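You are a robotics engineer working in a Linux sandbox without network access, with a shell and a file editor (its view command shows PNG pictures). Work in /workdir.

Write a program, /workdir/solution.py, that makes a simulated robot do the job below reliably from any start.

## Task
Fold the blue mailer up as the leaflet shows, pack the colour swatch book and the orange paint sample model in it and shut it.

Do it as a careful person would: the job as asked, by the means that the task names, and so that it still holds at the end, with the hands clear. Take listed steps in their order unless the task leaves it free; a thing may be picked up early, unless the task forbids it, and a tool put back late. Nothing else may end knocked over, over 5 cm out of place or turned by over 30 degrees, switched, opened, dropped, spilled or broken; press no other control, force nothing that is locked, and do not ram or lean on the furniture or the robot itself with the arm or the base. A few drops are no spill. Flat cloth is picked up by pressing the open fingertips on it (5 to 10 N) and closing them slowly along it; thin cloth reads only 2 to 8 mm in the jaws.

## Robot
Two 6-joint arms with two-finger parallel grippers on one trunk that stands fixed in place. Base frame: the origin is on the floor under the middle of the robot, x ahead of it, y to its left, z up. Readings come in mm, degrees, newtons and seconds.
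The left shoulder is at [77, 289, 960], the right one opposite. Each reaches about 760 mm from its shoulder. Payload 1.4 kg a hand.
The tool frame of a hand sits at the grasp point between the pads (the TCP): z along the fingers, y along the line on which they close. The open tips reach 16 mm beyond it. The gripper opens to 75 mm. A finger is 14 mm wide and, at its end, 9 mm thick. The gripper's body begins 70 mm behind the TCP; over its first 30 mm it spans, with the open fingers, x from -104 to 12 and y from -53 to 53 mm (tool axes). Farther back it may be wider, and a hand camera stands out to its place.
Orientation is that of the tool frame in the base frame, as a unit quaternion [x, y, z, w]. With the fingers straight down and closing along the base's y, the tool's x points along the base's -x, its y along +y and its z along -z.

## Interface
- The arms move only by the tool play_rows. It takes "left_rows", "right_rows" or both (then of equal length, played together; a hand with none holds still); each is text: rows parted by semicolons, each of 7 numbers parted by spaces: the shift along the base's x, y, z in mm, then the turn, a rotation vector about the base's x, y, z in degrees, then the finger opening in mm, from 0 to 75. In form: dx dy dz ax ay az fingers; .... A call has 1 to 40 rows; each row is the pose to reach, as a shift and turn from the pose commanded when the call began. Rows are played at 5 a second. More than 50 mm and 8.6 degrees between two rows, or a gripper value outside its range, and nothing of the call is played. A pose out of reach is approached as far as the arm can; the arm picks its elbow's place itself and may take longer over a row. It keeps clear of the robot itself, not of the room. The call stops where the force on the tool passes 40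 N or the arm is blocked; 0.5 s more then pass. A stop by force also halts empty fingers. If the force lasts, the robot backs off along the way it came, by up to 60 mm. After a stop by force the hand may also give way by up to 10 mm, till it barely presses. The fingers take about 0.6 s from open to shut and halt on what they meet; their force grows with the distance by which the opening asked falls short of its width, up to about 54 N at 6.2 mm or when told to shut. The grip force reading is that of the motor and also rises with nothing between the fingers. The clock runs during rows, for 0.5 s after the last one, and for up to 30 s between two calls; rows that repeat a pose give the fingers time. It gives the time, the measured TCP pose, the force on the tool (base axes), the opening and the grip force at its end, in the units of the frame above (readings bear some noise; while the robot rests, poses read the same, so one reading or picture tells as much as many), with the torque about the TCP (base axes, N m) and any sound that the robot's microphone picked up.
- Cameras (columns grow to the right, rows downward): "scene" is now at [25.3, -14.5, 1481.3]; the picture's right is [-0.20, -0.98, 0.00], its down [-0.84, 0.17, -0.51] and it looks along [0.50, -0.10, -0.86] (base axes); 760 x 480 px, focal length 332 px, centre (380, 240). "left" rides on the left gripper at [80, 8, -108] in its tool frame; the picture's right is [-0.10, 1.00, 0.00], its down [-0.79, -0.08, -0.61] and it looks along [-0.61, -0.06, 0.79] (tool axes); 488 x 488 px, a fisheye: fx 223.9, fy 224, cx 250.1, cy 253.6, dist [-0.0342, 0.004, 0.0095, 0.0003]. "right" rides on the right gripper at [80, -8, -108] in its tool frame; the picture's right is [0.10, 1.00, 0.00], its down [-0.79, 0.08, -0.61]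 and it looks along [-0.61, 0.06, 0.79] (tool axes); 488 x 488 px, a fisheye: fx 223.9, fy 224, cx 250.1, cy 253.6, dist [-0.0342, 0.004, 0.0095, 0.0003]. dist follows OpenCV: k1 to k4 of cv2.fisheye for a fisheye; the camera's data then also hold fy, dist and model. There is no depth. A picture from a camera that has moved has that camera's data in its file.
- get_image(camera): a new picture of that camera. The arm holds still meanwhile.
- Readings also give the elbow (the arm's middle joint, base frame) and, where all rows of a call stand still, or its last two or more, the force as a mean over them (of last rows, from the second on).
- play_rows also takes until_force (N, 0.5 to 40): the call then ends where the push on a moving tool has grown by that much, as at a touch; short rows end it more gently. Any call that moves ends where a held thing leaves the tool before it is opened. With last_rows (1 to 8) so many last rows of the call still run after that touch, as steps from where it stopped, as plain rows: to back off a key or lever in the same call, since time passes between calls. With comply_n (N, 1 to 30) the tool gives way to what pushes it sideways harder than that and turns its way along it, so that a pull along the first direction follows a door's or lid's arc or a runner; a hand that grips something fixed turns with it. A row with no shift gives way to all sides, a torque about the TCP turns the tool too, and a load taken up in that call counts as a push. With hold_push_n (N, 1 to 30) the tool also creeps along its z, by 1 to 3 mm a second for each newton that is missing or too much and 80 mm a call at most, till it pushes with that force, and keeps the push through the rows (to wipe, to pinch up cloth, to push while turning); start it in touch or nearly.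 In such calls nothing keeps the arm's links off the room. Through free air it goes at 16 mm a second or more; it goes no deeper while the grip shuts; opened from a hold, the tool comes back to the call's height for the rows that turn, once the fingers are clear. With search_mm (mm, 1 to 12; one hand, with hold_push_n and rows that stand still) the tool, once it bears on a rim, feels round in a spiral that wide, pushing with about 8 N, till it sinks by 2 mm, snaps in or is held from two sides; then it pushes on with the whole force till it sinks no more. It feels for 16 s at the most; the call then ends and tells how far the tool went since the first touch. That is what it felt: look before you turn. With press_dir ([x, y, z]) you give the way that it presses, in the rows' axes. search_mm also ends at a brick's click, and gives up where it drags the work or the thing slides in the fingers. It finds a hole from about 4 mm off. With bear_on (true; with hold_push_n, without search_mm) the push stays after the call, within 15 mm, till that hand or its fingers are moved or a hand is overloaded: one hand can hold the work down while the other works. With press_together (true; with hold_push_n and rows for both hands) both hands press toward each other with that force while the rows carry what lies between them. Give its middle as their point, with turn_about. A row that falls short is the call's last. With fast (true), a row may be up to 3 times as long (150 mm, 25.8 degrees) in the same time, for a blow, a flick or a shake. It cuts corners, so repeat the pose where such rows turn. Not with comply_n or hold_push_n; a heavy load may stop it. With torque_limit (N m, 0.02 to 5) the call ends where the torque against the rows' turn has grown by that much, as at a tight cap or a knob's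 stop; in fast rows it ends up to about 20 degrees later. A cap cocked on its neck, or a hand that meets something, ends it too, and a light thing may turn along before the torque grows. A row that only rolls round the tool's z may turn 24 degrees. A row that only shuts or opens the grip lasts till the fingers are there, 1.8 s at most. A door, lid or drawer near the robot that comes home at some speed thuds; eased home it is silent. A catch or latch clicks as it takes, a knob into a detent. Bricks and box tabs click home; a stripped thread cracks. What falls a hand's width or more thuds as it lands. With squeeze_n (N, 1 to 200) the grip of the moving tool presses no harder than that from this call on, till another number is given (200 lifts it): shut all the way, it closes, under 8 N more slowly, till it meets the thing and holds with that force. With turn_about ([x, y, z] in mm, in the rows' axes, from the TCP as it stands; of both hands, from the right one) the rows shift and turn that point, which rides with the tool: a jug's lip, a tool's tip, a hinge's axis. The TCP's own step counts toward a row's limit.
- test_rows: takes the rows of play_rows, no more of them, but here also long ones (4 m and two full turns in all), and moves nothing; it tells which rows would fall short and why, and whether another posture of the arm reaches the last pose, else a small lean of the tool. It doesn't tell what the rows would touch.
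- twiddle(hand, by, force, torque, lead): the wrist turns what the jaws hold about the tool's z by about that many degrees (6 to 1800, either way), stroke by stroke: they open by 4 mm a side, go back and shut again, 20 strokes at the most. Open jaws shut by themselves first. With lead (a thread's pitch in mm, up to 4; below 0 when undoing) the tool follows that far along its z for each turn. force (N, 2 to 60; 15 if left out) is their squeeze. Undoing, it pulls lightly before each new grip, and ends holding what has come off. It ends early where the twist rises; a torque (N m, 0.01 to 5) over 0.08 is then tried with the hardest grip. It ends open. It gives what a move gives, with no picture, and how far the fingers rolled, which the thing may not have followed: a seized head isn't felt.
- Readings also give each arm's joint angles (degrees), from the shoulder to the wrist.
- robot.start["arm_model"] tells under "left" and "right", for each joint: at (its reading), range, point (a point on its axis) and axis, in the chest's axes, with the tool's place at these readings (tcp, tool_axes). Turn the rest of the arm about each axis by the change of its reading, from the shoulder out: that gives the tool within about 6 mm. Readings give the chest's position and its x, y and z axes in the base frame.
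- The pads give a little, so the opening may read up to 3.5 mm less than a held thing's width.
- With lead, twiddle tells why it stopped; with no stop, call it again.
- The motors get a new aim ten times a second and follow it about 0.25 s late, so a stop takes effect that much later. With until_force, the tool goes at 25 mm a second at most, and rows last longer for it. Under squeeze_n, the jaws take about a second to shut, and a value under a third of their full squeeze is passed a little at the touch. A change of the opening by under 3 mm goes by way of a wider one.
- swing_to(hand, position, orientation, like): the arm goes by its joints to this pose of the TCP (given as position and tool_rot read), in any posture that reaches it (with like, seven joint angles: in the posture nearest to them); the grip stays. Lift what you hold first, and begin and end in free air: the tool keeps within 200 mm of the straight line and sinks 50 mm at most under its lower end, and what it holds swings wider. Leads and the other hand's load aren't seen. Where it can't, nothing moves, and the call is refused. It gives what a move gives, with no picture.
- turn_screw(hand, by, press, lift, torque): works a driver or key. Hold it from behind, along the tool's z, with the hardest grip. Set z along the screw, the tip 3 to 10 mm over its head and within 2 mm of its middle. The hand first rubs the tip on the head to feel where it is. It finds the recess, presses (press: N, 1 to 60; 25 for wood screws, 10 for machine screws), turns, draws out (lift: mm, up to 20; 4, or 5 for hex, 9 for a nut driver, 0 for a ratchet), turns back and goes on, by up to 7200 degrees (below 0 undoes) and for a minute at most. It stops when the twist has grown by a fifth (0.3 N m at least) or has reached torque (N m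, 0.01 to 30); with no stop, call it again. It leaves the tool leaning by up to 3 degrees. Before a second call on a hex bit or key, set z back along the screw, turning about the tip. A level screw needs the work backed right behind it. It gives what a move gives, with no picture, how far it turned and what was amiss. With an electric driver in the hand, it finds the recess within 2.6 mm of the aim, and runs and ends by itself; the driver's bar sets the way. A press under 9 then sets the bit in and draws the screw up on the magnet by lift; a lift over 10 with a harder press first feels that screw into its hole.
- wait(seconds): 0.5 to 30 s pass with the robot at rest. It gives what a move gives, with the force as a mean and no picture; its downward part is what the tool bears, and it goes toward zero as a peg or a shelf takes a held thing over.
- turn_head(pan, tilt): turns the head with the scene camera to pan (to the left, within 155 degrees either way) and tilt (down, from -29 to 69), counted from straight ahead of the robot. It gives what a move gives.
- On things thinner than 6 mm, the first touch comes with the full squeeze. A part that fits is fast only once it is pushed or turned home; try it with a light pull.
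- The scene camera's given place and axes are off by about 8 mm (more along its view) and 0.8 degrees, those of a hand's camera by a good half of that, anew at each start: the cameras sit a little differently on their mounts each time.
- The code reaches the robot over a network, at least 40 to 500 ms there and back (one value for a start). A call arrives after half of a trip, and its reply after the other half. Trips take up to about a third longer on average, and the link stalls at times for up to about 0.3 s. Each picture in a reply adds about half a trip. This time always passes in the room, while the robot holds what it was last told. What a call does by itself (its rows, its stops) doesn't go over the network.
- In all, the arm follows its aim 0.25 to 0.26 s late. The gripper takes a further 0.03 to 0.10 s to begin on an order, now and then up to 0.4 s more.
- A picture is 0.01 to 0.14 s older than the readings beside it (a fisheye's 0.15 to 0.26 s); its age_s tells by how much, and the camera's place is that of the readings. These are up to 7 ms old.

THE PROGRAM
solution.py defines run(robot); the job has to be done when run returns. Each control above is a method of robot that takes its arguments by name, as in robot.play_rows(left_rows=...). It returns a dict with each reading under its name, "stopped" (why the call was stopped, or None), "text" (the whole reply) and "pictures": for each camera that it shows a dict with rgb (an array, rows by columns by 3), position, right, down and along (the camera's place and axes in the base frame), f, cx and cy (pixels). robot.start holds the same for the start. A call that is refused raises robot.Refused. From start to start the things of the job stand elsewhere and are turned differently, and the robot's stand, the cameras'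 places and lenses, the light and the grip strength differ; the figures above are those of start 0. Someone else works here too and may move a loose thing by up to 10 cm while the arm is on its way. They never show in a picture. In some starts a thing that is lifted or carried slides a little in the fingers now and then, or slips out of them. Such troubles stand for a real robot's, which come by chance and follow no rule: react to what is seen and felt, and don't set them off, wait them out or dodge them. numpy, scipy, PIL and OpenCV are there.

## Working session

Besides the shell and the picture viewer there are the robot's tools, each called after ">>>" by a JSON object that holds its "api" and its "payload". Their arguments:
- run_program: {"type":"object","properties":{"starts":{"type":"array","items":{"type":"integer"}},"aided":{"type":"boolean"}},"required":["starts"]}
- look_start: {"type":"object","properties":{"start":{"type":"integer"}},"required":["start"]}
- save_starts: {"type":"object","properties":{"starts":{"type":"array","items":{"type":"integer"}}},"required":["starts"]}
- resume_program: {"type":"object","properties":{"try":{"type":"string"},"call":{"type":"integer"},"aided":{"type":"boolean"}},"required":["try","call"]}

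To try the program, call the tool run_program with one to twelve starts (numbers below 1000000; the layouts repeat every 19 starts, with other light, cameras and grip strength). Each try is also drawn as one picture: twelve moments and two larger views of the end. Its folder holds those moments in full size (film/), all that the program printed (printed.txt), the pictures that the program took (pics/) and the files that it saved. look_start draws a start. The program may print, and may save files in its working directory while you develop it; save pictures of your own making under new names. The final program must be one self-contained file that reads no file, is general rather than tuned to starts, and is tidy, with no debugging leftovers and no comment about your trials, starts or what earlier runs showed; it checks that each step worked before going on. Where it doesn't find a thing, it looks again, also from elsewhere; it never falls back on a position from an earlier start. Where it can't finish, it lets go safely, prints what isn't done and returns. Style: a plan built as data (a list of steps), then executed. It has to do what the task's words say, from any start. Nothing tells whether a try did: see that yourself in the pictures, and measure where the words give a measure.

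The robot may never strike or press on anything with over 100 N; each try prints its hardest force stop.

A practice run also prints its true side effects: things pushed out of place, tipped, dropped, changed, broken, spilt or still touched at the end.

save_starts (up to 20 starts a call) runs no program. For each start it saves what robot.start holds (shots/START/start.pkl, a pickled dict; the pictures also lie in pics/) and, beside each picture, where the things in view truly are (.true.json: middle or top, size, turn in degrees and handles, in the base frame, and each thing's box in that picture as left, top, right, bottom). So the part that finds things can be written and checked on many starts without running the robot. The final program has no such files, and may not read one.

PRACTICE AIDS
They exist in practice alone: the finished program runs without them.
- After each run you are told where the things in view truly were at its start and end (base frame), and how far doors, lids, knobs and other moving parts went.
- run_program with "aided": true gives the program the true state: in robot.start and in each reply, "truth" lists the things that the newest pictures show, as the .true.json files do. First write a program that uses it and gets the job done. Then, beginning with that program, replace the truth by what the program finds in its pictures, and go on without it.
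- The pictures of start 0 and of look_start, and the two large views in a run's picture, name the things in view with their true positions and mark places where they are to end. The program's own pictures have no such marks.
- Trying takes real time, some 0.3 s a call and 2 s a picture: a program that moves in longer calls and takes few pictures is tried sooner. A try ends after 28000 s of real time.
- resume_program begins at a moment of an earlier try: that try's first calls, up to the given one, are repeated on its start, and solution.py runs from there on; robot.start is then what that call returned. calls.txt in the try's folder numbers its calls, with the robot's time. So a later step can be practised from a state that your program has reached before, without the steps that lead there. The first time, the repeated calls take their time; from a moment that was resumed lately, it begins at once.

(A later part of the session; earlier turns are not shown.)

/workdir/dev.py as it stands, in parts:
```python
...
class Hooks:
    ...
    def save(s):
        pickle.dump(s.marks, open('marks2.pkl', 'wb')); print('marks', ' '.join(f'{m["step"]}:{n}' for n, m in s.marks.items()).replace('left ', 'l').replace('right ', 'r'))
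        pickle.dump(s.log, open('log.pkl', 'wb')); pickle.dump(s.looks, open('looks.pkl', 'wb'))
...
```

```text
truly, parts that move: blue mailer right front ear turns from 90 (shut) to 0 (open) degrees: -0 at the start, -23.6 to 140.4 on the way, 89.4 at the end; blue mailer front wall turns from 90 (shut) to 0 (open) degrees: 0 at the start, 0 to 145.1 on the way, 84.3 at the end; blue mailer right outer wall turns from 90 (shut) to 0 (open) degrees: -0 at the start, -0.1 to 91.3 on the way, 89.6 at the end; blue mailer right wall top turns from 90 (shut) to 0 (open) degrees: -0 at the start, -0.1 to 94.3 on the way, 80.5 at the end; blue mailer right inner wall turns from 90 (shut) to 0 (open) degrees: -0 at the start, -0.1 to 100.3 on the way, 98.7 at the end; blue mailer right back ear turns from 90 (shut) to 0 (open) degrees: 0 at the start, -7.4 to 151.7 on the way, 89.4 at the end; blue mailer left front ear turns from 90 (shut) to 0 (open) degrees: -0 at the start, -23.8 to 148.3 on the way, 89.4 at the end; blue mailer back wall turns from 90 (shut) to 0 (open) degrees: -0 at the start, -0.3 to 139.8 on the way, 91.3 at the end
The mailer is folded, packed and shut.

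start 253: the program ran to its end; ended at 958 s after 481 calls; force stops 0; side effects: none; picture: runs/055_start253/film.png
truly, at the start (base frame, mm): blue mailer middle [481.0, 114.0, 741.0], turned -77.0 degrees; colour swatch book middle [475.0, -227.0, 752.0], turned -91.0 degrees; blue mailer inside top [485.0, 115.0, 743.0], turned -77.0 degrees; orange paint sample model middle [399.0, -228.0, 753.0], turned -86.0 degrees; blue mailer left inner wall middle [438.0, 295.0, 741.0], turned to -0.0 degrees (shut 90.0, open 0.0); blue mailer left wall top middle [446.0, 263.0, 741.0], turned to -0.0 degrees (shut 90.0, open 0.0); blue mailer left outer wall middle [454.0, 230.0, 741.0], turned to -0.0 degrees (shut 90.0, open 0.0); blue mailer left front ear middle [378.0, 200.0, 741.0], turned to -0.0 degrees (shut 90.0, open 0.0); blue mailer left back ear middle [535.0, 237.0, 741.0], turned to 0.0 degrees (shut 90.0, open 0.0); white sample tray middle [439.0, -228.0, 745.0], turned -89.0 degrees; blue mailer left lid wing middle [616.0, 248.0, 741.0], turned to 0.0 degrees (shut 90.0, open 0.0)
truly, at the end (base frame, mm): blue mailer inside top [473.0, 29.0, 743.0], turned -51.0 degrees; white sample tray middle [438.0, -228.0, 745.0], turned -89.0 degrees; blue mailer left wall top middle [417.0, 93.0, 803.0], turned to 86.3 degrees (shut 90.0, open 0.0); blue mailer left outer wall middle [415.0, 96.0, 772.0], turned to 89.5 degrees (shut 90.0, open 0.0); blue mailer left inner wall middle [419.0, 90.0, 773.0], turned to 93.0 degrees (shut 90.0, open 0.0); blue mailer left lid wing middle [423.0, 88.0, 778.0], turned to 89.0 degrees (shut 90.0, open 0.0); blue mailer left front ear middle [392.0, 73.0, 773.0], turned to 89.4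 degrees (shut 90.0, open 0.0); blue mailer lid middle [470.0, 27.0, 800.0], turned to 91.4 degrees (shut 90.0, open 0.0); blue mailer right front ear middle [498.0, -60.0, 773.0], turned to 89.4 degrees (shut 90.0, open 0.0); blue mailer back wall middle [510.0, 58.0, 772.0], turned to 91.3 degrees (shut 90.0, open 0.0)
truly, parts that move: blue mailer left inner wall turns from 90 (shut) to 0 (open) degrees: -0 at the start, -0 to 111.2 on the way, 93 at the end; blue mailer left wall top turns from 90 (shut) to 0 (open) degrees: -0 at the start, -0.1 to 98.3 on the way, 86.3 at the end; blue mailer left outer wall turns from 90 (shut) to 0 (open) degrees: -0 at the start, -0 to 90.4 on the way, 89.5 at the end; blue mailer left front ear turns from 90 (shut) to 0 (open) degrees: -0 at the start, -18.8 to 141.3 on the way, 89.4 at the end; blue mailer left back ear turns from 90 (shut) to 0 (open) degrees: 0 at the start, -1.1 to 140.3 on the way, 89.4 at the end; blue mailer left lid wing turns from 90 (shut) to 0 (open) degrees: 0 at the start, 0 to 146.8 on the way, 89 at the end; blue mailer front wall turns from 90 (shut) to 0 (open) degrees: 0 at the start, 0 to 144.9 on the way, 83.8 at the end; blue mailer back wall turns from 90 (shut) to 0 (open) degrees: -0 at the start, -0.2 to 139.9 on the way, 91.3 at the end
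The mailer is folded, packed and shut.

start 254: the program ran to its end; ended at 953 s after 496 calls; force stops 0; side effects: none; picture: runs/055_start254/film.png
truly, at the start (base frame, mm): blue mailer middle [377.0, 293.0, 741.0], turned -120.0 degrees; colour swatch book middle [551.0, -155.0, 752.0], turned -147.0 degrees; blue mailer inside top [380.0, 291.0, 743.0], turned -120.0 degrees; orange paint sample model middle [508.0, -93.0, 753.0], turned -142.0 degrees; blue mailer right front ear middle [253.0, 240.0, 741.0], turned to -0.0 degrees (shut 90.0, open 0.0); blue mailer front wall middle [306.0, 334.0, 741.0], turned to 0.0 degrees (shut 90.0, open 0.0); blue mailer right outer wall middle [317.0, 190.0, 741.0], turned to -0.0 degrees (shut 90.0, open 0.0); blue mailer right wall top middle [300.0, 161.0, 741.0], turned to -0.0 degrees (shut 90.0, open 0.0); blue mailer right inner wall middle [284.0, 132.0, 741.0], turned to -0.0 degrees (shut 90.0, open 0.0); blue mailer right back ear middle [393.0, 160.0, 741.0], turned to 0.0 degrees (shut 90.0, open 0.0); blue mailer back wall middle [448.0, 252.0, 741.0], turned to -0.0 degrees (shut 90.0, open 0.0); blue mailer left front ear middle [361.0, 427.0, 741.0], turned to -0.0 degrees (shut 90.0, open 0.0); blue mailer left outer wall middle [436.0, 396.0, 741.0], turned to -0.0 degrees (shut 90.0, open 0.0); blue mailer left wall top middle [453.0, 426.0, 741.0], turned to -0.0 degrees (shut 90.0, open 0.0); blue mailer left back ear middle [500.0, 346.0, 741.0], turned to 0.0 degrees (shut 90.0, open 0.0); blue mailer right lid wing middle [468.0, 126.0, 741.0], turned to 0.0 degrees (shut 90.0, open 0.0)
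truly, at the end (base frame, mm): blue mailer middle [451.0, 35.0, 741.0], turned -143.0 degrees; orange paint sample model middle [455.0, 47.0, 768.0], turned -141.0 degrees; blue mailer front wall middle [418.0, 78.0, 772.0], turned to 86.0 degrees (shut 90.0, open 0.0); blue mailer tuck flap middle [421.0, 74.0, 771.0], turned to 87.4 degrees (shut 90.0, open 0.0); blue mailer right wall top middle [383.0, -16.0, 803.0], turned to 83.4 degrees (shut 90.0, open 0.0); white sample tray middle [529.0, -123.0, 745.0], turned -146.0 degrees; blue mailer right outer wall middle [380.0, -18.0, 772.0], turned to 89.6 degrees (shut 90.0, open 0.0); blue mailer right inner wall middle [386.0, -14.0, 774.0], turned to 95.9 degrees (shut 90.0, open 0.0); blue mailer right lid wing middle [390.0, -13.0, 778.0], turned to 89.0 degrees (shut 90.0, open 0.0); blue mailer left wall top middle [519.0, 87.0, 802.0], turned to 92.3 degrees (shut 90.0, open 0.0); blue mailer lid middle [451.0, 35.0, 800.0], turned to 92.0 degrees (shut 90.0, open 0.0); blue mailer left lid wing middle [513.0, 80.0, 778.0], turned to 89.7 degrees (shut 90.0, open 0.0); blue mailer left inner wall middle [516.0, 84.0, 773.0], turned to 87.0 degrees (shut 90.0, open 0.0); blue mailer left outer wall middle [521.0, 89.0, 772.0], turned to 89.5 degrees (shut 90.0, open 0.0)
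truly, parts that move: blue mailer right front ear turns from 90 (shut) to 0 (open) degrees: -0 at the start, -26.4 to 143.9 on the way, 89.4 at the end; blue mailer front wall turns from 90 (shut) to 0 (open) degrees: 0 at the start, 0 to 147.7 on the way, 86 at the end; blue mailer right outer wall turns from 90 (shut) to 0 (open) degrees: -0 at the start, -0 to 90.4 on the way, 89.6 at the end; blue mailer right wall top turns from 90 (shut) to 0 (open) degrees: -0 at the start, -0 to 98.3 on the way, 83.4 at the end; blue mailer right inner wall turns from 90 (shut) to 0 (open) degrees: -0 at the start, -0 to 104.5 on the way, 95.9 at the end; blue mailer right back ear turns from 90 (shut) to 0 (open) degrees: 0 at the start, -7.7 to 148.4 on the way, 89.5 at the end; blue mailer back wall turns from 90 (shut) to 0 (open) degrees: -0 at the start, -0.6 to 139.9 on the way, 90.6 at the end; blue mailer left front ear turns from 90 (shut) to 0 (open) degrees: -0 at the start, -26.4 to 149.1 on the way, 89.4 at the end
The mailer is folded, packed and shut.

start 255: the program ran to its end; ended at 971 s after 532 calls; force stops 0; side effects: none; picture: runs/055_start255/film.png
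truly, at the start (base frame, mm): blue mailer middle [421.0, 258.0, 741.0], turned -178.0 degrees; colour swatch book middle [315.0, -107.0, 752.0], turned 8.0 degrees; blue mailer inside top [421.0, 254.0, 743.0], turned -178.0 degrees; orange paint sample model middle [328.0, -182.0, 753.0], turned 13.0 degrees; white sample tray middle [321.0, -143.0, 745.0], turned 10.0 degrees; blue mailer tuck flap middle [428.0, 19.0, 741.0], turned to -0.0 degrees (shut 90.0, open 0.0); blue mailer right outer wall middle [302.0, 255.0, 741.0], turned to -0.0 degrees (shut 90.0, open 0.0); blue mailer right wall top middle [268.0, 254.0, 741.0], turned to -0.0 degrees (shut 90.0, open 0.0); blue mailer right inner wall middle [235.0, 252.0, 741.0], turned to -0.0 degrees (shut 90.0, open 0.0); blue mailer right back ear middle [316.0, 174.0, 741.0], turned to 0.0 degrees (shut 90.0, open 0.0); blue mailer right lid wing middle [327.0, 93.0, 741.0], turned to 0.0 degrees (shut 90.0, open 0.0); blue mailer right front ear middle [311.0, 336.0, 741.0], turned to -0.0 degrees (shut 90.0, open 0.0); blue mailer lid middle [426.0, 96.0, 741.0], turned to -0.0 degrees (shut 90.0, open 0.0); blue mailer back wall middle [423.0, 176.0, 741.0], turned to -0.0 degrees (shut 90.0, open 0.0); blue mailer front wall middle [418.0, 340.0, 741.0], turned to 0.0 degrees (shut 90.0, open 0.0); blue mailer left lid wing middle [525.0, 99.0, 741.0], turned to 0.0 degrees (shut 90.0, open 0.0)
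truly, at the end (base frame, mm): blue mailer middle [445.0, 68.0, 741.0], turned -144.0 degrees; orange paint sample model middle [439.0, 70.0, 768.0], turned 35.0 degrees; white sample tray middle [321.0, -151.0, 745.0], turned 9.0 degrees; blue mailer front wall middle [413.0, 111.0, 772.0], turned to 86.5 degrees (shut 90.0, open 0.0); blue mailer tuck flap middle [416.0, 108.0, 771.0], turned to 88.1 degrees (shut 90.0, open 0.0); blue mailer left wall top middle [513.0, 119.0, 803.0], turned to 85.4 degrees (shut 90.0, open 0.0); blue mailer lid middle [445.0, 68.0, 800.0], turned to 91.4 degrees (shut 90.0, open 0.0); blue mailer left lid wing middle [508.0, 113.0, 778.0], turned to 89.0 degrees (shut 90.0, open 0.0); blue mailer left inner wall middle [510.0, 117.0, 773.0], turned to 93.9 degrees (shut 90.0, open 0.0); blue mailer left outer wall middle [516.0, 121.0, 772.0], turned to 89.6 degrees (shut 90.0, open 0.0); blue mailer right wall top middle [376.0, 18.0, 802.0], turned to 94.1 degrees (shut 90.0, open 0.0); blue mailer right lid wing middle [383.0, 22.0, 778.0], turned to 89.4 degrees (shut 90.0, open 0.0); blue mailer right inner wall middle [379.0, 20.0, 772.0], turned to 85.3 degrees (shut 90.0, open 0.0); blue mailer right outer wall middle [374.0, 16.0, 772.0], turned to 89.6 degrees (shut 90.0, open 0.0)
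truly, parts that move: blue mailer tuck flap turns from 90 (shut) to 0 (open) degrees: -0 at the start, -1 to 122.5 on the way, 88.1 at the end; blue mailer right outer wall turns from 90 (shut) to 0 (open) degrees: -0 at the start, -0 to 90.5 on the way, 89.6 at the end; blue mailer right wall top turns from 90 (shut) to 0 (open) degrees: -0 at the start, -0.1 to 95.6 on the way, 94.1 at the end; blue mailer right inner wall turns from 90 (shut) to 0 (open) degrees: -0 at the start, -0.1 to 101.4 on the way, 85.3 at the end; blue mailer right back ear turns from 90 (shut) to 0 (open) degrees: 0 at the start, -7.9 to 153.9 on the way, 89.4 at the end; blue mailer right lid wing turns from 90 (shut) to 0 (open) degrees: 0 at the start, -0.2 to 151.6 on the way, 89.4 at the end; blue mailer right front ear turns from 90 (shut) to 0 (open) degrees: -0 at the start, -26.4 to 142.1 on the way, 89.4 at the end; blue mailer lid turns from 90 (shut) to 0 (open) degrees: -0 at the start, -0.1 to 91.4 on the way, 91.4 at the end
front wall: the front panel stays flat
The mailer is folded, packed and shut.

start 256: the program ran to its end; ended at 1006 s after 494 calls; force stops 0; side effects: none; picture: runs/055_start256/film.png
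truly, at the start (base frame, mm): blue mailer middle [462.0, 254.0, 741.0], turned -53.0 degrees; colour swatch book middle [508.0, -80.0, 752.0], turned 168.0 degrees; blue mailer inside top [465.0, 257.0, 743.0], turned -53.0 degrees; orange paint sample model middle [521.0, -5.0, 753.0], turned 173.0 degrees; blue mailer left inner wall middle [350.0, 403.0, 741.0], turned to -0.0 degrees (shut 90.0, open 0.0); blue mailer left wall top middle [370.0, 376.0, 741.0], turned to -0.0 degrees (shut 90.0, open 0.0); blue mailer left outer wall middle [390.0, 349.0, 741.0], turned to -0.0 degrees (shut 90.0, open 0.0); blue mailer left back ear middle [461.0, 389.0, 741.0], turned to 0.0 degrees (shut 90.0, open 0.0); blue mailer left front ear middle [333.0, 292.0, 741.0], turned to -0.0 degrees (shut 90.0, open 0.0); blue mailer left lid wing middle [532.0, 431.0, 741.0], turned to 0.0 degrees (shut 90.0, open 0.0); blue mailer back wall middle [527.0, 304.0, 741.0], turned to -0.0 degrees (shut 90.0, open 0.0)
truly, at the end (base frame, mm): blue mailer left wall top middle [349.0, 232.0, 803.0], turned to 82.3 degrees (shut 90.0, open 0.0); blue mailer left outer wall middle [346.0, 234.0, 772.0], turned to 89.6 degrees (shut 90.0, open 0.0); blue mailer left lid wing middle [356.0, 230.0, 778.0], turned to 89.0 degrees (shut 90.0, open 0.0); blue mailer left inner wall middle [352.0, 231.0, 774.0], turned to 96.9 degrees (shut 90.0, open 0.0); blue mailer left front ear middle [333.0, 205.0, 773.0], turned to 89.4 degrees (shut 90.0, open 0.0); blue mailer lid middle [423.0, 190.0, 800.0], turned to 91.4 degrees (shut 90.0, open 0.0); blue mailer back wall middle [448.0, 234.0, 772.0], turned to 91.3 degrees (shut 90.0, open 0.0); blue mailer tuck flap middle [398.0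, 147.0, 771.0], turned to 88.0 degrees (shut 90.0, open 0.0); blue mailer front wall middle [396.0, 143.0, 772.0], turned to 84.5 degrees (shut 90.0, open 0.0); blue mailer right wall top middle [497.0, 147.0, 803.0], turned to 84.1 degrees (shut 90.0, open 0.0); blue mailer right inner wall middle [493.0, 149.0, 774.0], turned to 95.2 degrees (shut 90.0, open 0.0); blue mailer right outer wall middle [500.0, 146.0, 772.0], turned to 89.6 degrees (shut 90.0, open 0.0); blue mailer right front ear middle [481.0, 120.0, 773.0], turned to 89.4 degrees (shut 90.0, open 0.0)
truly, parts that move: blue mailer left inner wall turns from 90 (shut) to 0 (open) degrees: -0 at the start, -0 to 107.7 on the way, 96.9 at the end; blue mailer left wall top turns from 90 (shut) to 0 (open) degrees: -0 at the start, -0 to 98.6 on the way, 82.3 at the end; blue mailer left outer wall turns from 90 (shut) to 0 (open) degrees: -0 at the start, -0 to 90.4 on the way, 89.6 at the end; blue mailer left back ear turns from 90 (shut) to 0 (open) degrees: 0 at the start, -1.1 to 144.3 on the way, 89.5 at the end; blue mailer left front ear turns from 90 (shut) to 0 (open) degrees: -0 at the start, -27.8 to 146.7 on the way, 89.4 at the end; blue mailer left lid wing turns from 90 (shut) to 0 (open) degrees: 0 at the start, 0 to 149.5 on the way, 89 at the end; blue mailer back wall turns from 90 (shut) to 0 (open) degrees: -0 at the start, -0.3 to 139.8 on the way, 91.3 at the end; blue mailer front wall turns from 90 (shut) to 0 (open) degrees: 0 at the start, 0 to 148.1 on the way, 84.5 at the end
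The mailer is folded, packed and shut.

start 257: the program ran to its end; ended at 850 s after 477 calls; force stops 0; side effects: none; picture: runs/055_start257/film.png
truly, at the start (base frame, mm): blue mailer middle [439.0, 159.0, 741.0], turned -115.0 degrees; colour swatch book middle [530.0, -186.0, 752.0], turned -82.0 degrees; blue mailer inside top [443.0, 157.0, 743.0], turned -115.0 degrees; orange paint sample model middle [455.0, -199.0, 753.0], turned -77.0 degrees; blue mailer front wall middle [365.0, 193.0, 741.0], turned to 0.0 degrees (shut 90.0, open 0.0); blue mailer left front ear middle [411.0, 290.0, 741.0], turned to -0.0 degrees (shut 90.0, open 0.0); blue mailer left outer wall middle [489.0, 267.0, 741.0], turned to -0.0 degrees (shut 90.0, open 0.0); blue mailer right front ear middle [321.0, 95.0, 741.0], turned to -0.0 degrees (shut 90.0, open 0.0); blue mailer left wall top middle [503.0, 297.0, 741.0], turned to -0.0 degrees (shut 90.0, open 0.0); blue mailer right outer wall middle [389.0, 51.0, 741.0], turned to -0.0 degrees (shut 90.0, open 0.0); blue mailer back wall middle [514.0, 124.0, 741.0], turned to -0.0 degrees (shut 90.0, open 0.0); blue mailer left back ear middle [557.0, 222.0, 741.0], turned to 0.0 degrees (shut 90.0, open 0.0); blue mailer left inner wall middle [517.0, 327.0, 741.0], turned to -0.0 degrees (shut 90.0, open 0.0); blue mailer right wall top middle [375.0, 20.0, 741.0], turned to -0.0 degrees (shut 90.0, open 0.0); blue mailer right back ear middle [467.0, 27.0, 741.0], turned to 0.0 degrees (shut 90.0, open 0.0); blue mailer right inner wall middle [361.0, -10.0, 741.0], turned to -0.0 degrees (shut 90.0, open 0.0)
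truly, at the end (base frame, mm): blue mailer middle [369.0, 92.0, 741.0], turned -135.0 degrees; blue mailer inside top [372.0, 89.0, 743.0], turned -135.0 degrees; orange paint sample model middle [369.0, 90.0, 768.0], turned -138.0 degrees; blue mailer front wall middle [331.0, 130.0, 772.0], turned to 85.3 degrees (shut 90.0, open 0.0); blue mailer left wall top middle [429.0, 152.0, 802.0], turned to 91.3 degrees (shut 90.0, open 0.0); blue mailer tuck flap middle [334.0, 127.0, 775.0], turned to 90.1 degrees (shut 90.0, open 0.0); blue mailer left lid wing middle [424.0, 146.0, 780.0], turned to 89.4 degrees (shut 90.0, open 0.0); blue mailer left outer wall middle [432.0, 154.0, 772.0], turned to 89.5 degrees (shut 90.0, open 0.0); blue mailer left inner wall middle [427.0, 149.0, 773.0], turned to 88.0 degrees (shut 90.0, open 0.0); blue mailer lid middle [369.0, 92.0, 802.0], turned to 89.2 degrees (shut 90.0, open 0.0); white sample tray middle [496.0, -192.0, 745.0], turned -80.0 degrees; blue mailer right wall top middle [308.0, 32.0, 803.0], turned to 82.5 degrees (shut 90.0, open 0.0); blue mailer right lid wing middle [314.0, 37.0, 780.0], turned to 89.0 degrees (shut 90.0, open 0.0); blue mailer right inner wall middle [311.0, 35.0, 774.0], turned to 96.8 degrees (shut 90.0, open 0.0); blue mailer back wall middle [405.0, 56.0, 772.0], turned to 91.3 degrees (shut 90.0, open 0.0); blue mailer right outer wall middle [306.0, 30.0, 772.0], turned to 89.6 degrees (shut 90.0, open 0.0)
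truly, parts that move: blue mailer front wall turns from 90 (shut) to 0 (open) degrees: 0 at the start, 0 to 146.2 on the way, 85.3 at the end; blue mailer left front ear turns from 90 (shut) to 0 (open) degrees: -0 at the start, -22.1 to 139.6 on the way, 89.4 at the end; blue mailer left outer wall turns from 90 (shut) to 0 (open) degrees: -0 at the start, -0 to 90.4 on the way, 89.5 at the end; blue mailer right front ear turns from 90 (shut) to 0 (open) degrees: -0 at the start, -22.1 to 139.9 on the way, 89.4 at the end; blue mailer left wall top turns from 90 (shut) to 0 (open) degrees: -0 at the start, -0 to 97.9 on the way, 91.3 at the end; blue mailer right outer wall turns from 90 (shut) to 0 (open) degrees: -0 at the start, -0 to 90.5 on the way, 89.6 at the end; blue mailer back wall turns from 90 (shut) to 0 (open) degrees: -0 at the start, -0.1 to 139.9 on the way, 91.3 at the end; blue mailer left back ear turns from 90 (shut) to 0 (open) degrees: 0 at the start, -1.1 to 145.4 on the way, 89.4 at the end
The mailer is folded, packed and shut.

start 258: the program ran to its end; ended at 987 s after 522 calls; force stops 0; side effects: none; picture: runs/055_start258/film.png
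truly, at the start (base frame, mm): blue mailer middle [512.0, 85.0, 741.0], turned 43.0 degrees; colour swatch book middle [416.0, -222.0, 752.0], turned 142.0 degrees; blue mailer inside top [509.0, 88.0, 743.0], turned 43.0 degrees; orange paint sample model middle [460.0, -160.0, 753.0], turned 147.0 degrees; white sample tray middle [437.0, -192.0, 745.0], turned 144.0 degrees; blue mailer left lid wing middle [329.0, 138.0, 741.0], turned to 0.0 degrees (shut 90.0, open 0.0); blue mailer left inner wall middle [375.0, -40.0, 741.0], turned to -0.0 degrees (shut 90.0, open 0.0); blue mailer left back ear middle [378.0, 72.0, 741.0], turned to 0.0 degrees (shut 90.0, open 0.0); blue mailer lid middle [402.0, 205.0, 741.0], turned to -0.0 degrees (shut 90.0, open 0.0); blue mailer tuck flap middle [350.0, 261.0, 741.0], turned to -0.0 degrees (shut 90.0, open 0.0); blue mailer left wall top middle [399.0, -18.0, 741.0], turned to -0.0 degrees (shut 90.0, open 0.0); blue mailer back wall middle [456.0, 146.0, 741.0], turned to -0.0 degrees (shut 90.0, open 0.0); blue mailer left front ear middle [487.0, -47.0, 741.0], turned to -0.0 degrees (shut 90.0, open 0.0); blue mailer left outer wall middle [424.0, 5.0, 741.0], turned to -0.0 degrees (shut 90.0, open 0.0); blue mailer right lid wing middle [475.0, 272.0, 741.0], turned to 0.0 degrees (shut 90.0, open 0.0); blue mailer right back ear middle [536.0, 217.0, 741.0], turned to 0.0 degrees (shut 90.0, open 0.0)
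truly, at the end (base frame, mm): blue mailer inside top [447.0, 147.0, 743.0], turned -42.0 degrees; blue mailer left wall top middle [381.0, 201.0, 803.0], turned to 83.4 degrees (shut 90.0, open 0.0); blue mailer left outer wall middle [378.0, 204.0, 772.0], turned to 89.6 degrees (shut 90.0, open 0.0); blue mailer left inner wall middle [384.0, 199.0, 774.0], turned to 95.8 degrees (shut 90.0, open 0.0); blue mailer left lid wing middle [388.0, 197.0, 778.0], turned to 89.0 degrees (shut 90.0, open 0.0); blue mailer left front ear middle [359.0, 177.0, 773.0], turned to 89.4 degrees (shut 90.0, open 0.0); white sample tray middle [439.0, -189.0, 745.0], turned 144.0 degrees; blue mailer lid middle [445.0, 145.0, 800.0], turned to 91.4 degrees (shut 90.0, open 0.0); blue mailer back wall middle [478.0, 182.0, 772.0], turned to 91.3 degrees (shut 90.0, open 0.0); blue mailer tuck flap middle [412.0, 108.0, 771.0], turned to 88.0 degrees (shut 90.0, open 0.0); blue mailer front wall middle [408.0, 104.0, 771.0], turned to 83.6 degrees (shut 90.0, open 0.0); blue mailer right wall top middle [508.0, 88.0, 803.0], turned to 88.8 degrees (shut 90.0, open 0.0); blue mailer right lid wing middle [503.0, 94.0, 778.0], turned to 89.0 degrees (shut 90.0, open 0.0); blue mailer right inner wall middle [505.0, 90.0, 773.0], turned to 90.6 degrees (shut 90.0, open 0.0); blue mailer right outer wall middle [510.0, 85.0, 772.0], turned to 89.5 degrees (shut 90.0, open 0.0); blue mailer right front ear middle [486.0, 64.0, 773.0], turned to 89.4 degrees (shut 90.0, open 0.0)
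truly, parts that move: blue mailer left lid wing turns from 90 (shut) to 0 (open) degrees: 0 at the start, 0 to 151.1 on the way, 89 at the end; blue mailer left inner wall turns from 90 (shut) to 0 (open) degrees: -0 at the start, -0.3 to 99.8 on the way, 95.8 at the end; blue mailer left back ear turns from 90 (shut) to 0 (open) degrees: 0 at the start, -1.1 to 147.5 on the way, 89.4 at the end; blue mailer lid turns from 90 (shut) to 0 (open) degrees: -0 at the start, -0.7 to 91.4 on the way, 91.4 at the end; blue mailer tuck flap turns from 90 (shut) to 0 (open) degrees: -0 at the start, -1.4 to 118.9 on the way, 88 at the end; blue mailer left wall top turns from 90 (shut) to 0 (open) degrees: -0 at the start, -0.4 to 98.7 on the way, 83.4 at the end; blue mailer back wall turns from 90 (shut) to 0 (open) degrees: -0 at the start, -0.3 to 139.8 on the way, 91.3 at the end; blue mailer left front ear turns from 90 (shut) to 0 (open) degrees: -0 at the start, -27.8 to 143.9 on the way, 89.4 at the end
The mailer is folded, packed and shut.

start 259: the program ran to its end; ended at 1015 s after 510 calls; force stops 0; side effects: none; picture: runs/055_start259/film.png
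truly, at the start (base frame, mm): blue mailer middle [490.0, 245.0, 741.0], turned -73.0 degrees; colour swatch book middle [487.0, -173.0, 752.0], turned 144.0 degrees; blue mailer inside top [494.0, 246.0, 743.0], turned -73.0 degrees; orange paint sample model middle [529.0, -110.0, 753.0], turned 149.0 degrees; blue mailer left inner wall middle [436.0, 422.0, 741.0], turned to -0.0 degrees (shut 90.0, open 0.0); blue mailer left wall top middle [445.0, 391.0, 741.0], turned to -0.0 degrees (shut 90.0, open 0.0); blue mailer left front ear middle [382.0, 324.0, 741.0], turned to -0.0 degrees (shut 90.0, open 0.0); blue mailer left outer wall middle [455.0, 358.0, 741.0], turned to -0.0 degrees (shut 90.0, open 0.0); blue mailer left back ear middle [536.0, 371.0, 741.0], turned to 0.0 degrees (shut 90.0, open 0.0); blue mailer front wall middle [412.0, 221.0, 741.0], turned to 0.0 degrees (shut 90.0, open 0.0); white sample tray middle [507.0, -143.0, 745.0], turned 146.0 degrees; blue mailer left lid wing middle [617.0, 387.0, 741.0], turned to 0.0 degrees (shut 90.0, open 0.0)
truly, at the end (base frame, mm): blue mailer middle [470.0, 113.0, 741.0], turned -27.0 degrees; blue mailer inside top [472.0, 117.0, 743.0], turned -27.0 degrees; blue mailer left wall top middle [394.0, 152.0, 803.0], turned to 82.6 degrees (shut 90.0, open 0.0); blue mailer left outer wall middle [391.0, 153.0, 772.0], turned to 89.6 degrees (shut 90.0, open 0.0); blue mailer left lid wing middle [401.0, 149.0, 778.0], turned to 89.0 degrees (shut 90.0, open 0.0); blue mailer left inner wall middle [397.0, 150.0, 774.0], turned to 96.6 degrees (shut 90.0, open 0.0); blue mailer left front ear middle [380.0, 124.0, 772.0], turned to 89.4 degrees (shut 90.0, open 0.0); blue mailer back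 wall middle [493.0, 158.0, 772.0], turned to 91.3 degrees (shut 90.0, open 0.0); blue mailer lid middle [470.0, 113.0, 800.0], turned to 91.4 degrees (shut 90.0, open 0.0); white sample tray middle [516.0, -133.0, 745.0], turned 146.0 degrees; blue mailer tuck flap middle [447.0, 69.0, 771.0], turned to 88.1 degrees (shut 90.0, open 0.0); blue mailer front wall middle [445.0, 65.0, 772.0], turned to 85.8 degrees (shut 90.0, open 0.0); blue mailer right wall top middle [546.0, 74.0, 803.0], turned to 85.5 degrees (shut 90.0, open 0.0)
truly, parts that move: blue mailer left inner wall turns from 90 (shut) to 0 (open) degrees: -0 at the start, -0 to 102.3 on the way, 96.6 at the end; blue mailer left wall top turns from 90 (shut) to 0 (open) degrees: -0 at the start, -0 to 98 on the way, 82.6 at the end; blue mailer left front ear turns from 90 (shut) to 0 (open) degrees: -0 at the start, -25.5 to 142.4 on the way, 89.4 at the end; blue mailer left outer wall turns from 90 (shut) to 0 (open) degrees: -0 at the start, -0 to 90.4 on the way, 89.6 at the end; blue mailer left back ear turns from 90 (shut) to 0 (open) degrees: 0 at the start, -1.2 to 139.7 on the way, 89.5 at the end; blue mailer front wall turns from 90 (shut) to 0 (open) degrees: 0 at the start, 0 to 147.3 on the way, 85.8 at the end; blue mailer left lid wing turns from 90 (shut) to 0 (open) degrees: 0 at the start, 0 to 149 on the way, 89 at the end; blue mailer back wall turns from 90 (shut) to 0 (open) degrees: -0 at the start, -0.4 to 139.6 on the way, 91.3 at the end
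The mailer is folded, packed and shut.

start 260: the program ran to its end; ended at 1053 s after 520 calls; force stops 0; side effects: none; picture: runs/055_start260/film.png
truly, at the start (base frame, mm): blue mailer middle [310.0, 294.0, 741.0], turned -123.0 degrees; colour swatch book middle [466.0, -165.0, 752.0], turned -146.0 degrees; blue mailer inside top [314.0, 291.0, 743.0], turned -123.0 degrees; orange paint sample model middle [422.0, -103.0, 753.0], turned -141.0 degrees; blue mailer front wall middle [242.0, 338.0, 741.0], turned to 0.0 degrees (shut 90.0, open 0.0); blue mailer right outer wall middle [245.0, 194.0, 741.0], turned to -0.0 degrees (shut 90.0, open 0.0); blue mailer back wall middle [379.0, 249.0, 741.0], turned to -0.0 degrees (shut 90.0, open 0.0); blue mailer right front ear middle [184.0, 248.0, 741.0], turned to -0.0 degrees (shut 90.0, open 0.0); blue mailer right back ear middle [319.0, 159.0, 741.0], turned to 0.0 degrees (shut 90.0, open 0.0); blue mailer right wall top middle [227.0, 165.0, 741.0], turned to -0.0 degrees (shut 90.0, open 0.0); blue mailer left outer wall middle [375.0, 393.0, 741.0], turned to -0.0 degrees (shut 90.0, open 0.0); blue mailer left front ear middle [302.0, 428.0, 741.0], turned to -0.0 degrees (shut 90.0, open 0.0); blue mailer right inner wall middle [209.0, 138.0, 741.0], turned to -0.0 degrees (shut 90.0, open 0.0); blue mailer left back ear middle [437.0, 340.0, 741.0], turned to 0.0 degrees (shut 90.0, open 0.0); blue mailer lid middle [446.0, 205.0, 741.0], turned to -0.0 degrees (shut 90.0, open 0.0); blue mailer left wall top middle [394.0, 422.0, 741.0], turned to -0.0 degrees (shut 90.0, open 0.0)
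truly, at the end (base frame, mm): blue mailer middle [406.0, 91.0, 741.0], turned -137.0 degrees; orange paint sample model middle [404.0, 98.0, 768.0], turned -139.0 degrees; blue mailer front wall middle [369.0, 130.0, 772.0], turned to 85.8 degrees (shut 90.0, open 0.0); blue mailer tuck flap middle [373.0, 126.0, 771.0], turned to 87.7 degrees (shut 90.0, open 0.0); blue mailer left wall top middle [468.0, 149.0, 803.0], turned to 86.8 degrees (shut 90.0, open 0.0); white sample tray middle [440.0, -129.0, 745.0], turned -144.0 degrees; blue mailer left lid wing middle [464.0, 142.0, 778.0], turned to 89.0 degrees (shut 90.0, open 0.0); blue mailer left outer wall middle [471.0, 151.0, 772.0], turned to 89.5 degrees (shut 90.0, open 0.0); blue mailer left inner wall middle [465.0, 146.0, 773.0], turned to 92.6 degrees (shut 90.0, open 0.0); blue mailer lid middle [406.0, 90.0, 800.0], turned to 91.7 degrees (shut 90.0, open 0.0); blue mailer right wall top middle [344.0, 32.0, 803.0], turned to 85.0 degrees (shut 90.0, open 0.0); blue mailer right lid wing middle [351.0, 37.0, 778.0], turned to 90.4 degrees (shut 90.0, open 0.0); blue mailer right inner wall middle [346.0, 35.0, 773.0], turned to 94.2 degrees (shut 90.0, open 0.0); blue mailer right outer wall middle [341.0, 30.0, 772.0], turned to 89.6 degrees (shut 90.0, open 0.0); blue mailer back wall middle [441.0, 53.0, 772.0], turned to 91.0 degrees (shut 90.0, open 0.0)
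truly, parts that move: blue mailer front wall turns from 90 (shut) to 0 (open) degrees: 0 at the start, -0.2 to 146.9 on the way, 85.8 at the end; blue mailer right outer wall turns from 90 (shut) to 0 (open) degrees: -0 at the start, -0 to 90.4 on the way, 89.6 at the end; blue mailer back wall turns from 90 (shut) to 0 (open) degrees: -0 at the start, -0.2 to 139.7 on the way, 91 at the end; blue mailer right front ear turns from 90 (shut) to 0 (open) degrees: -0 at the start, -24.1 to 138.5 on the way, 89.4 at the end; blue mailer right back ear turns from 90 (shut) to 0 (open) degrees: 0 at the start, -7.2 to 150 on the way, 89.4 at the end; blue mailer right wall top turns from 90 (shut) to 0 (open) degrees: -0 at the start, -0 to 98 on the way, 85 at the end; blue mailer left outer wall turns from 90 (shut) to 0 (open) degrees: -0 at the start, -0 to 90.5 on the way, 89.5 at the end; blue mailer left front ear turns from 90 (shut) to 0 (open) degrees: -0 at the start, -24.1 to 140.7 on the way, 89.4 at the end
The mailer is folded, packed and shut.

start 261: the program ran to its end; ended at 848 s after 474 calls; force stops 0; side effects: none; picture: runs/055_start261/film.png
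truly, at the start (base frame, mm): blue mailer middle [427.0, 276.0, 741.0], turned -70.0 degrees; colour swatch book middle [502.0, -77.0, 752.0], turned -67.0 degrees; blue mailer inside top [431.0, 277.0, 743.0], turned -70.0 degrees; orange paint sample model middle [434.0, -110.0, 753.0], turned -62.0 degrees; blue mailer front wall middle [351.0, 248.0, 741.0], turned to 0.0 degrees (shut 90.0, open 0.0); blue mailer left front ear middle [315.0, 349.0, 741.0], turned to -0.0 degrees (shut 90.0, open 0.0); blue mailer left outer wall middle [387.0, 388.0, 741.0], turned to -0.0 degrees (shut 90.0, open 0.0); blue mailer right front ear middle [388.0, 147.0, 741.0], turned to -0.0 degrees (shut 90.0, open 0.0); blue mailer left wall top middle [375.0, 420.0, 741.0], turned to -0.0 degrees (shut 90.0, open 0.0); blue mailer left inner wall middle [364.0, 450.0, 741.0], turned to -0.0 degrees (shut 90.0, open 0.0); blue mailer right outer wall middle [468.0, 164.0, 741.0], turned to -0.0 degrees (shut 90.0, open 0.0); blue mailer back wall middle [505.0, 304.0, 741.0], turned to -0.0 degrees (shut 90.0, open 0.0); blue mailer left back ear middle [466.0, 404.0, 741.0], turned to 0.0 degrees (shut 90.0, open 0.0); blue mailer right wall top middle [479.0, 132.0, 741.0], turned to -0.0 degrees (shut 90.0, open 0.0); blue mailer right back ear middle [540.0, 202.0, 741.0], turned to 0.0 degrees (shut 90.0, open 0.0); blue mailer right inner wall middle [491.0, 101.0, 741.0], turned to -0.0 degrees (shut 90.0, open 0.0)
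truly, at the end (base frame, mm): blue mailer middle [423.0, 131.0, 741.0], turned -37.0 degrees; blue mailer inside top [425.0, 134.0, 743.0], turned -37.0 degrees; blue mailer left wall top middle [355.0, 183.0, 803.0], turned to 86.1 degrees (shut 90.0, open 0.0); blue mailer left outer wall middle [352.0, 185.0, 772.0], turned to 89.6 degrees (shut 90.0, open 0.0); blue mailer left lid wing middle [362.0, 179.0, 778.0], turned to 89.0 degrees (shut 90.0, open 0.0); blue mailer left inner wall middle [358.0, 180.0, 773.0], turned to 93.2 degrees (shut 90.0, open 0.0); blue mailer left front ear middle [336.0, 158.0, 772.0], turned to 89.4 degrees (shut 90.0, open 0.0); blue mailer back wall middle [454.0, 172.0, 772.0], turned to 91.3 degrees (shut 90.0, open 0.0); blue mailer lid middle [423.0, 132.0, 800.0], turned to 91.4 degrees (shut 90.0, open 0.0); blue mailer tuck flap middle [393.0, 92.0, 771.0], turned to 88.1 degrees (shut 90.0, open 0.0); blue mailer front wall middle [391.0, 89.0, 772.0], turned to 86.3 degrees (shut 90.0, open 0.0); blue mailer right wall top middle [491.0, 80.0, 803.0], turned to 82.6 degrees (shut 90.0, open 0.0); blue mailer right lid wing middle [485.0, 86.0, 778.0], turned to 90.6 degrees (shut 90.0, open 0.0); blue mailer right inner wall middle [488.0, 82.0, 774.0], turned to 96.6 degrees (shut 90.0, open 0.0); blue mailer right outer wall middle [494.0, 78.0, 772.0], turned to 89.6 degrees (shut 90.0, open 0.0); blue mailer right front ear middle [472.0, 55.0, 772.0], turned to 89.4 degrees (shut 90.0, open 0.0)
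truly, parts that move: blue mailer front wall turns from 90 (shut) to 0 (open) degrees: 0 at the start, 0 to 147 on the way, 86.3 at the end; blue mailer left front ear turns from 90 (shut) to 0 (open) degrees: -0 at the start, -24.5 to 143.3 on the way, 89.4 at the end; blue mailer left outer wall turns from 90 (shut) to 0 (open) degrees: -0 at the start, -0 to 90.4 on the way, 89.6 at the end; blue mailer right front ear turns from 90 (shut) to 0 (open) degrees: -0 at the start, -24.5 to 138.1 on the way, 89.4 at the end; blue mailer left wall top turns from 90 (shut) to 0 (open) degrees: -0 at the start, -0.1 to 98.2 on the way, 86.1 at the end; blue mailer left inner wall turns from 90 (shut) to 0 (open) degrees: -0 at the start, -0.1 to 94.7 on the way, 93.2 at the end; blue mailer right outer wall turns from 90 (shut) to 0 (open) degrees: -0 at the start, -0.7 to 90.4 on the way, 89.6 at the end; blue mailer back wall turns from 90 (shut) to 0 (open) degrees: -0 at the start, -0.1 to 139.8 on the way, 91.3 at the end
The mailer is folded, packed and shut.
```

View /workdir/runs/055_start257/film.png

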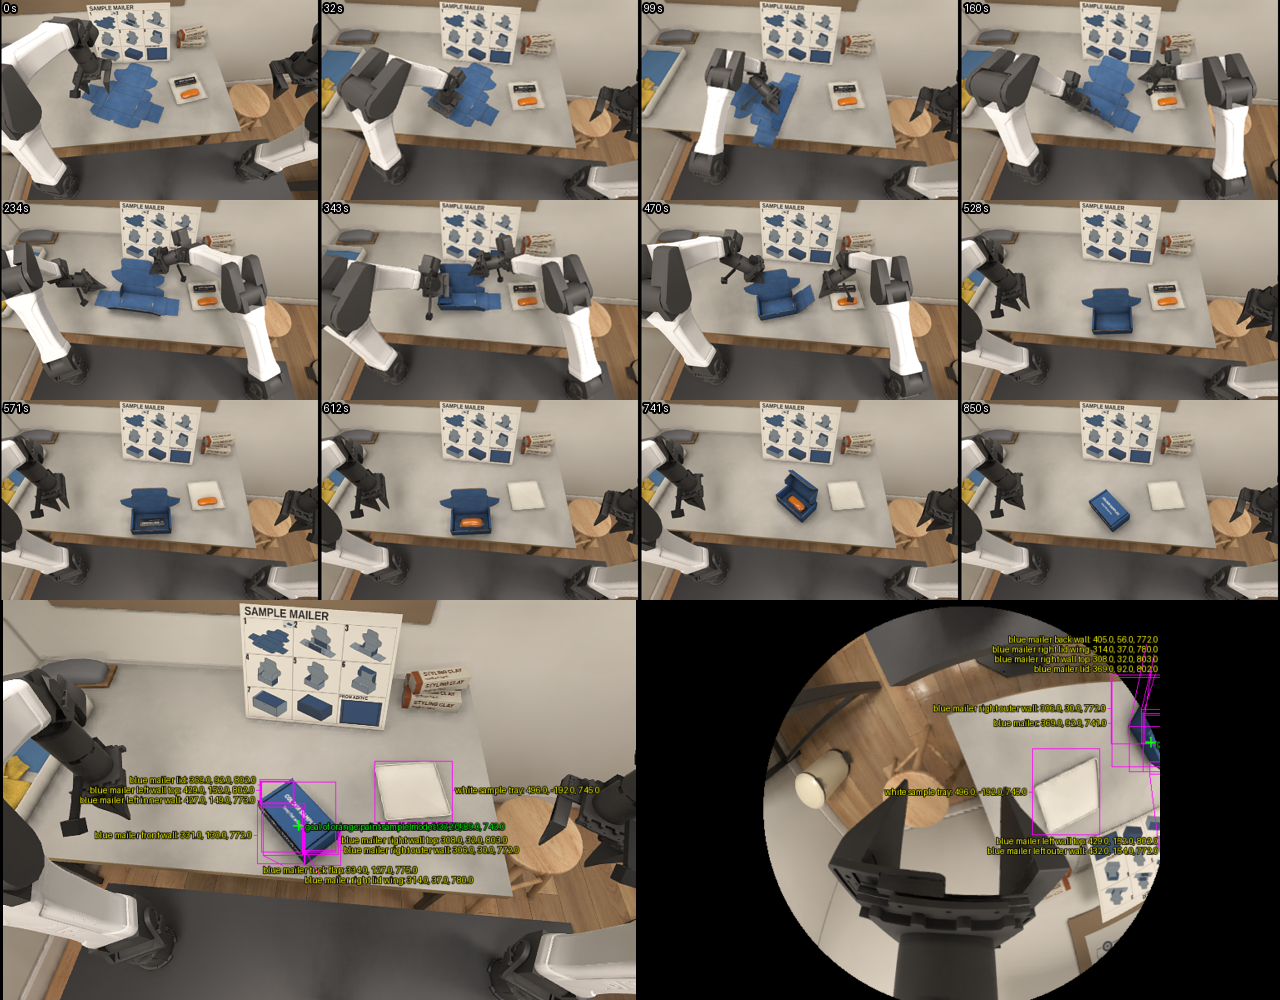

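```bash
cd /workdir && for s in 250 251 252 253 254 255 256 257 258 259 260 261; do echo "== $s: $(tr '\n' '|' < runs/055_start$s/printed.txt)"; done; ls runs/055_start257 runs/055_start257/film; grep -c click runs/055_start25*/calls.txt runs/055_start26*/calls.txt
```

```text
== 250: The mailer is folded, packed and shut.|
== 251: The mailer is folded, packed and shut.|
== 252: The mailer is folded, packed and shut.|
== 253: The mailer is folded, packed and shut.|
== 254: The mailer is folded, packed and shut.|
== 255: front wall: the front panel stays flat|The mailer is folded, packed and shut.|
== 256: The mailer is folded, packed and shut.|
== 257: The mailer is folded, packed and shut.|
== 258: The mailer is folded, packed and shut.|
== 259: The mailer is folded, packed and shut.|
== 260: The mailer is folded, packed and shut.|
== 261: The mailer is folded, packed and shut.|
runs/055_start257:
calls.txt
film
film.png
pics
printed.txt
solution.py

runs/055_start257/film:
00_0s.png
01_32s.png
02_99s.png
03_160s.png
04_234s.png
05_343s.png
06_470s.png
07_528s.png
08_571s.png
09_612s.png
10_741s.png
11_850s.png
runs/055_start250/calls.txt:0
runs/055_start251/calls.txt:0
runs/055_start252/calls.txt:0
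runs/055_start253/calls.txt:0
runs/055_start254/calls.txt:0
runs/055_start255/calls.txt:0
runs/055_start256/calls.txt:0
runs/055_start257/calls.txt:0
runs/055_start258/calls.txt:0
runs/055_start259/calls.txt:0
runs/055_start260/calls.txt:0
runs/055_start261/calls.txt:0
```

```bash
cd /workdir && export OMP_NUM_THREADS=1 && timeout 100 python3 - <<'E'
import glob
from PIL import Image, ImageDraw
W,H=400,253
im=Image.new('RGB',(W*4,H*3))
for i,s in enumerate(range(250,262)):
    f=sorted(glob.glob(f'runs/055_start{s}/film/*.png'))[-1]
    a=Image.open(f).convert('RGB'); w,h=a.size
    a=a.crop((int(w*.15),int(h*.12),int(w*.85),int(h*.82))).resize((W,H))
    ImageDraw.Draw(a).text((4,4),str(s),fill=(255,0,0))
    im.paste(a,(W*(i%4),H*(i//4)))
im.save('v/ends055.png')
E
head -5 runs/055_start257/calls.txt; ls runs/055_start257/pics | wc -l
```

```text
1 2.7 s play_rows
2 5.2 s play_rows
3 6.3 s turn_head
4 6.4 s get_image
5 8.2 s turn_head
162
```

View /workdir/v/ends055.png

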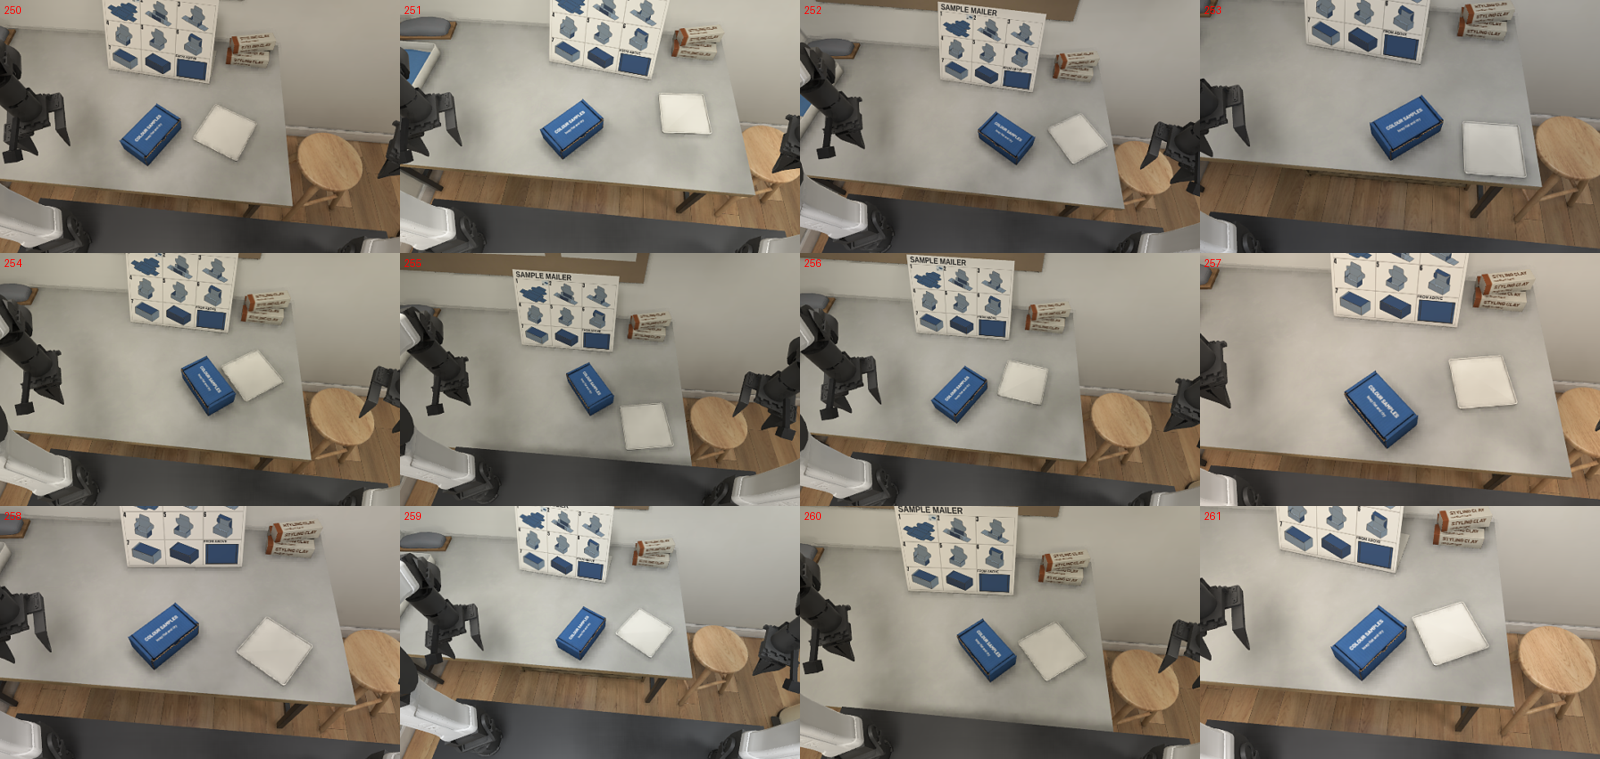

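```bash
cd /workdir && export OMP_NUM_THREADS=1 && timeout 100 python3 - <<'E'
import glob
from PIL import Image, ImageDraw
W,H=200,160
im=Image.new('RGB',(W*8,H*6))
for i,s in enumerate(range(250,262)):
    fs=sorted(glob.glob(f'runs/055_start{s}/film/*.png'))[7:11]
    for j,f in enumerate(fs):
        a=Image.open(f).convert('RGB'); w,h=a.size
        a=a.crop((int(w*.33),int(h*.25),int(w*.80),int(h*.82))).resize((W,H))
        ImageDraw.Draw(a).text((4,4),str(s)+' '+f.split('_')[-1][:-4],fill=(255,0,0))
        im.paste(a,(W*(4*(i%2)+j),H*(i//2)))
im.save('v/pack055.png')
E
```

```text
(no output)
```

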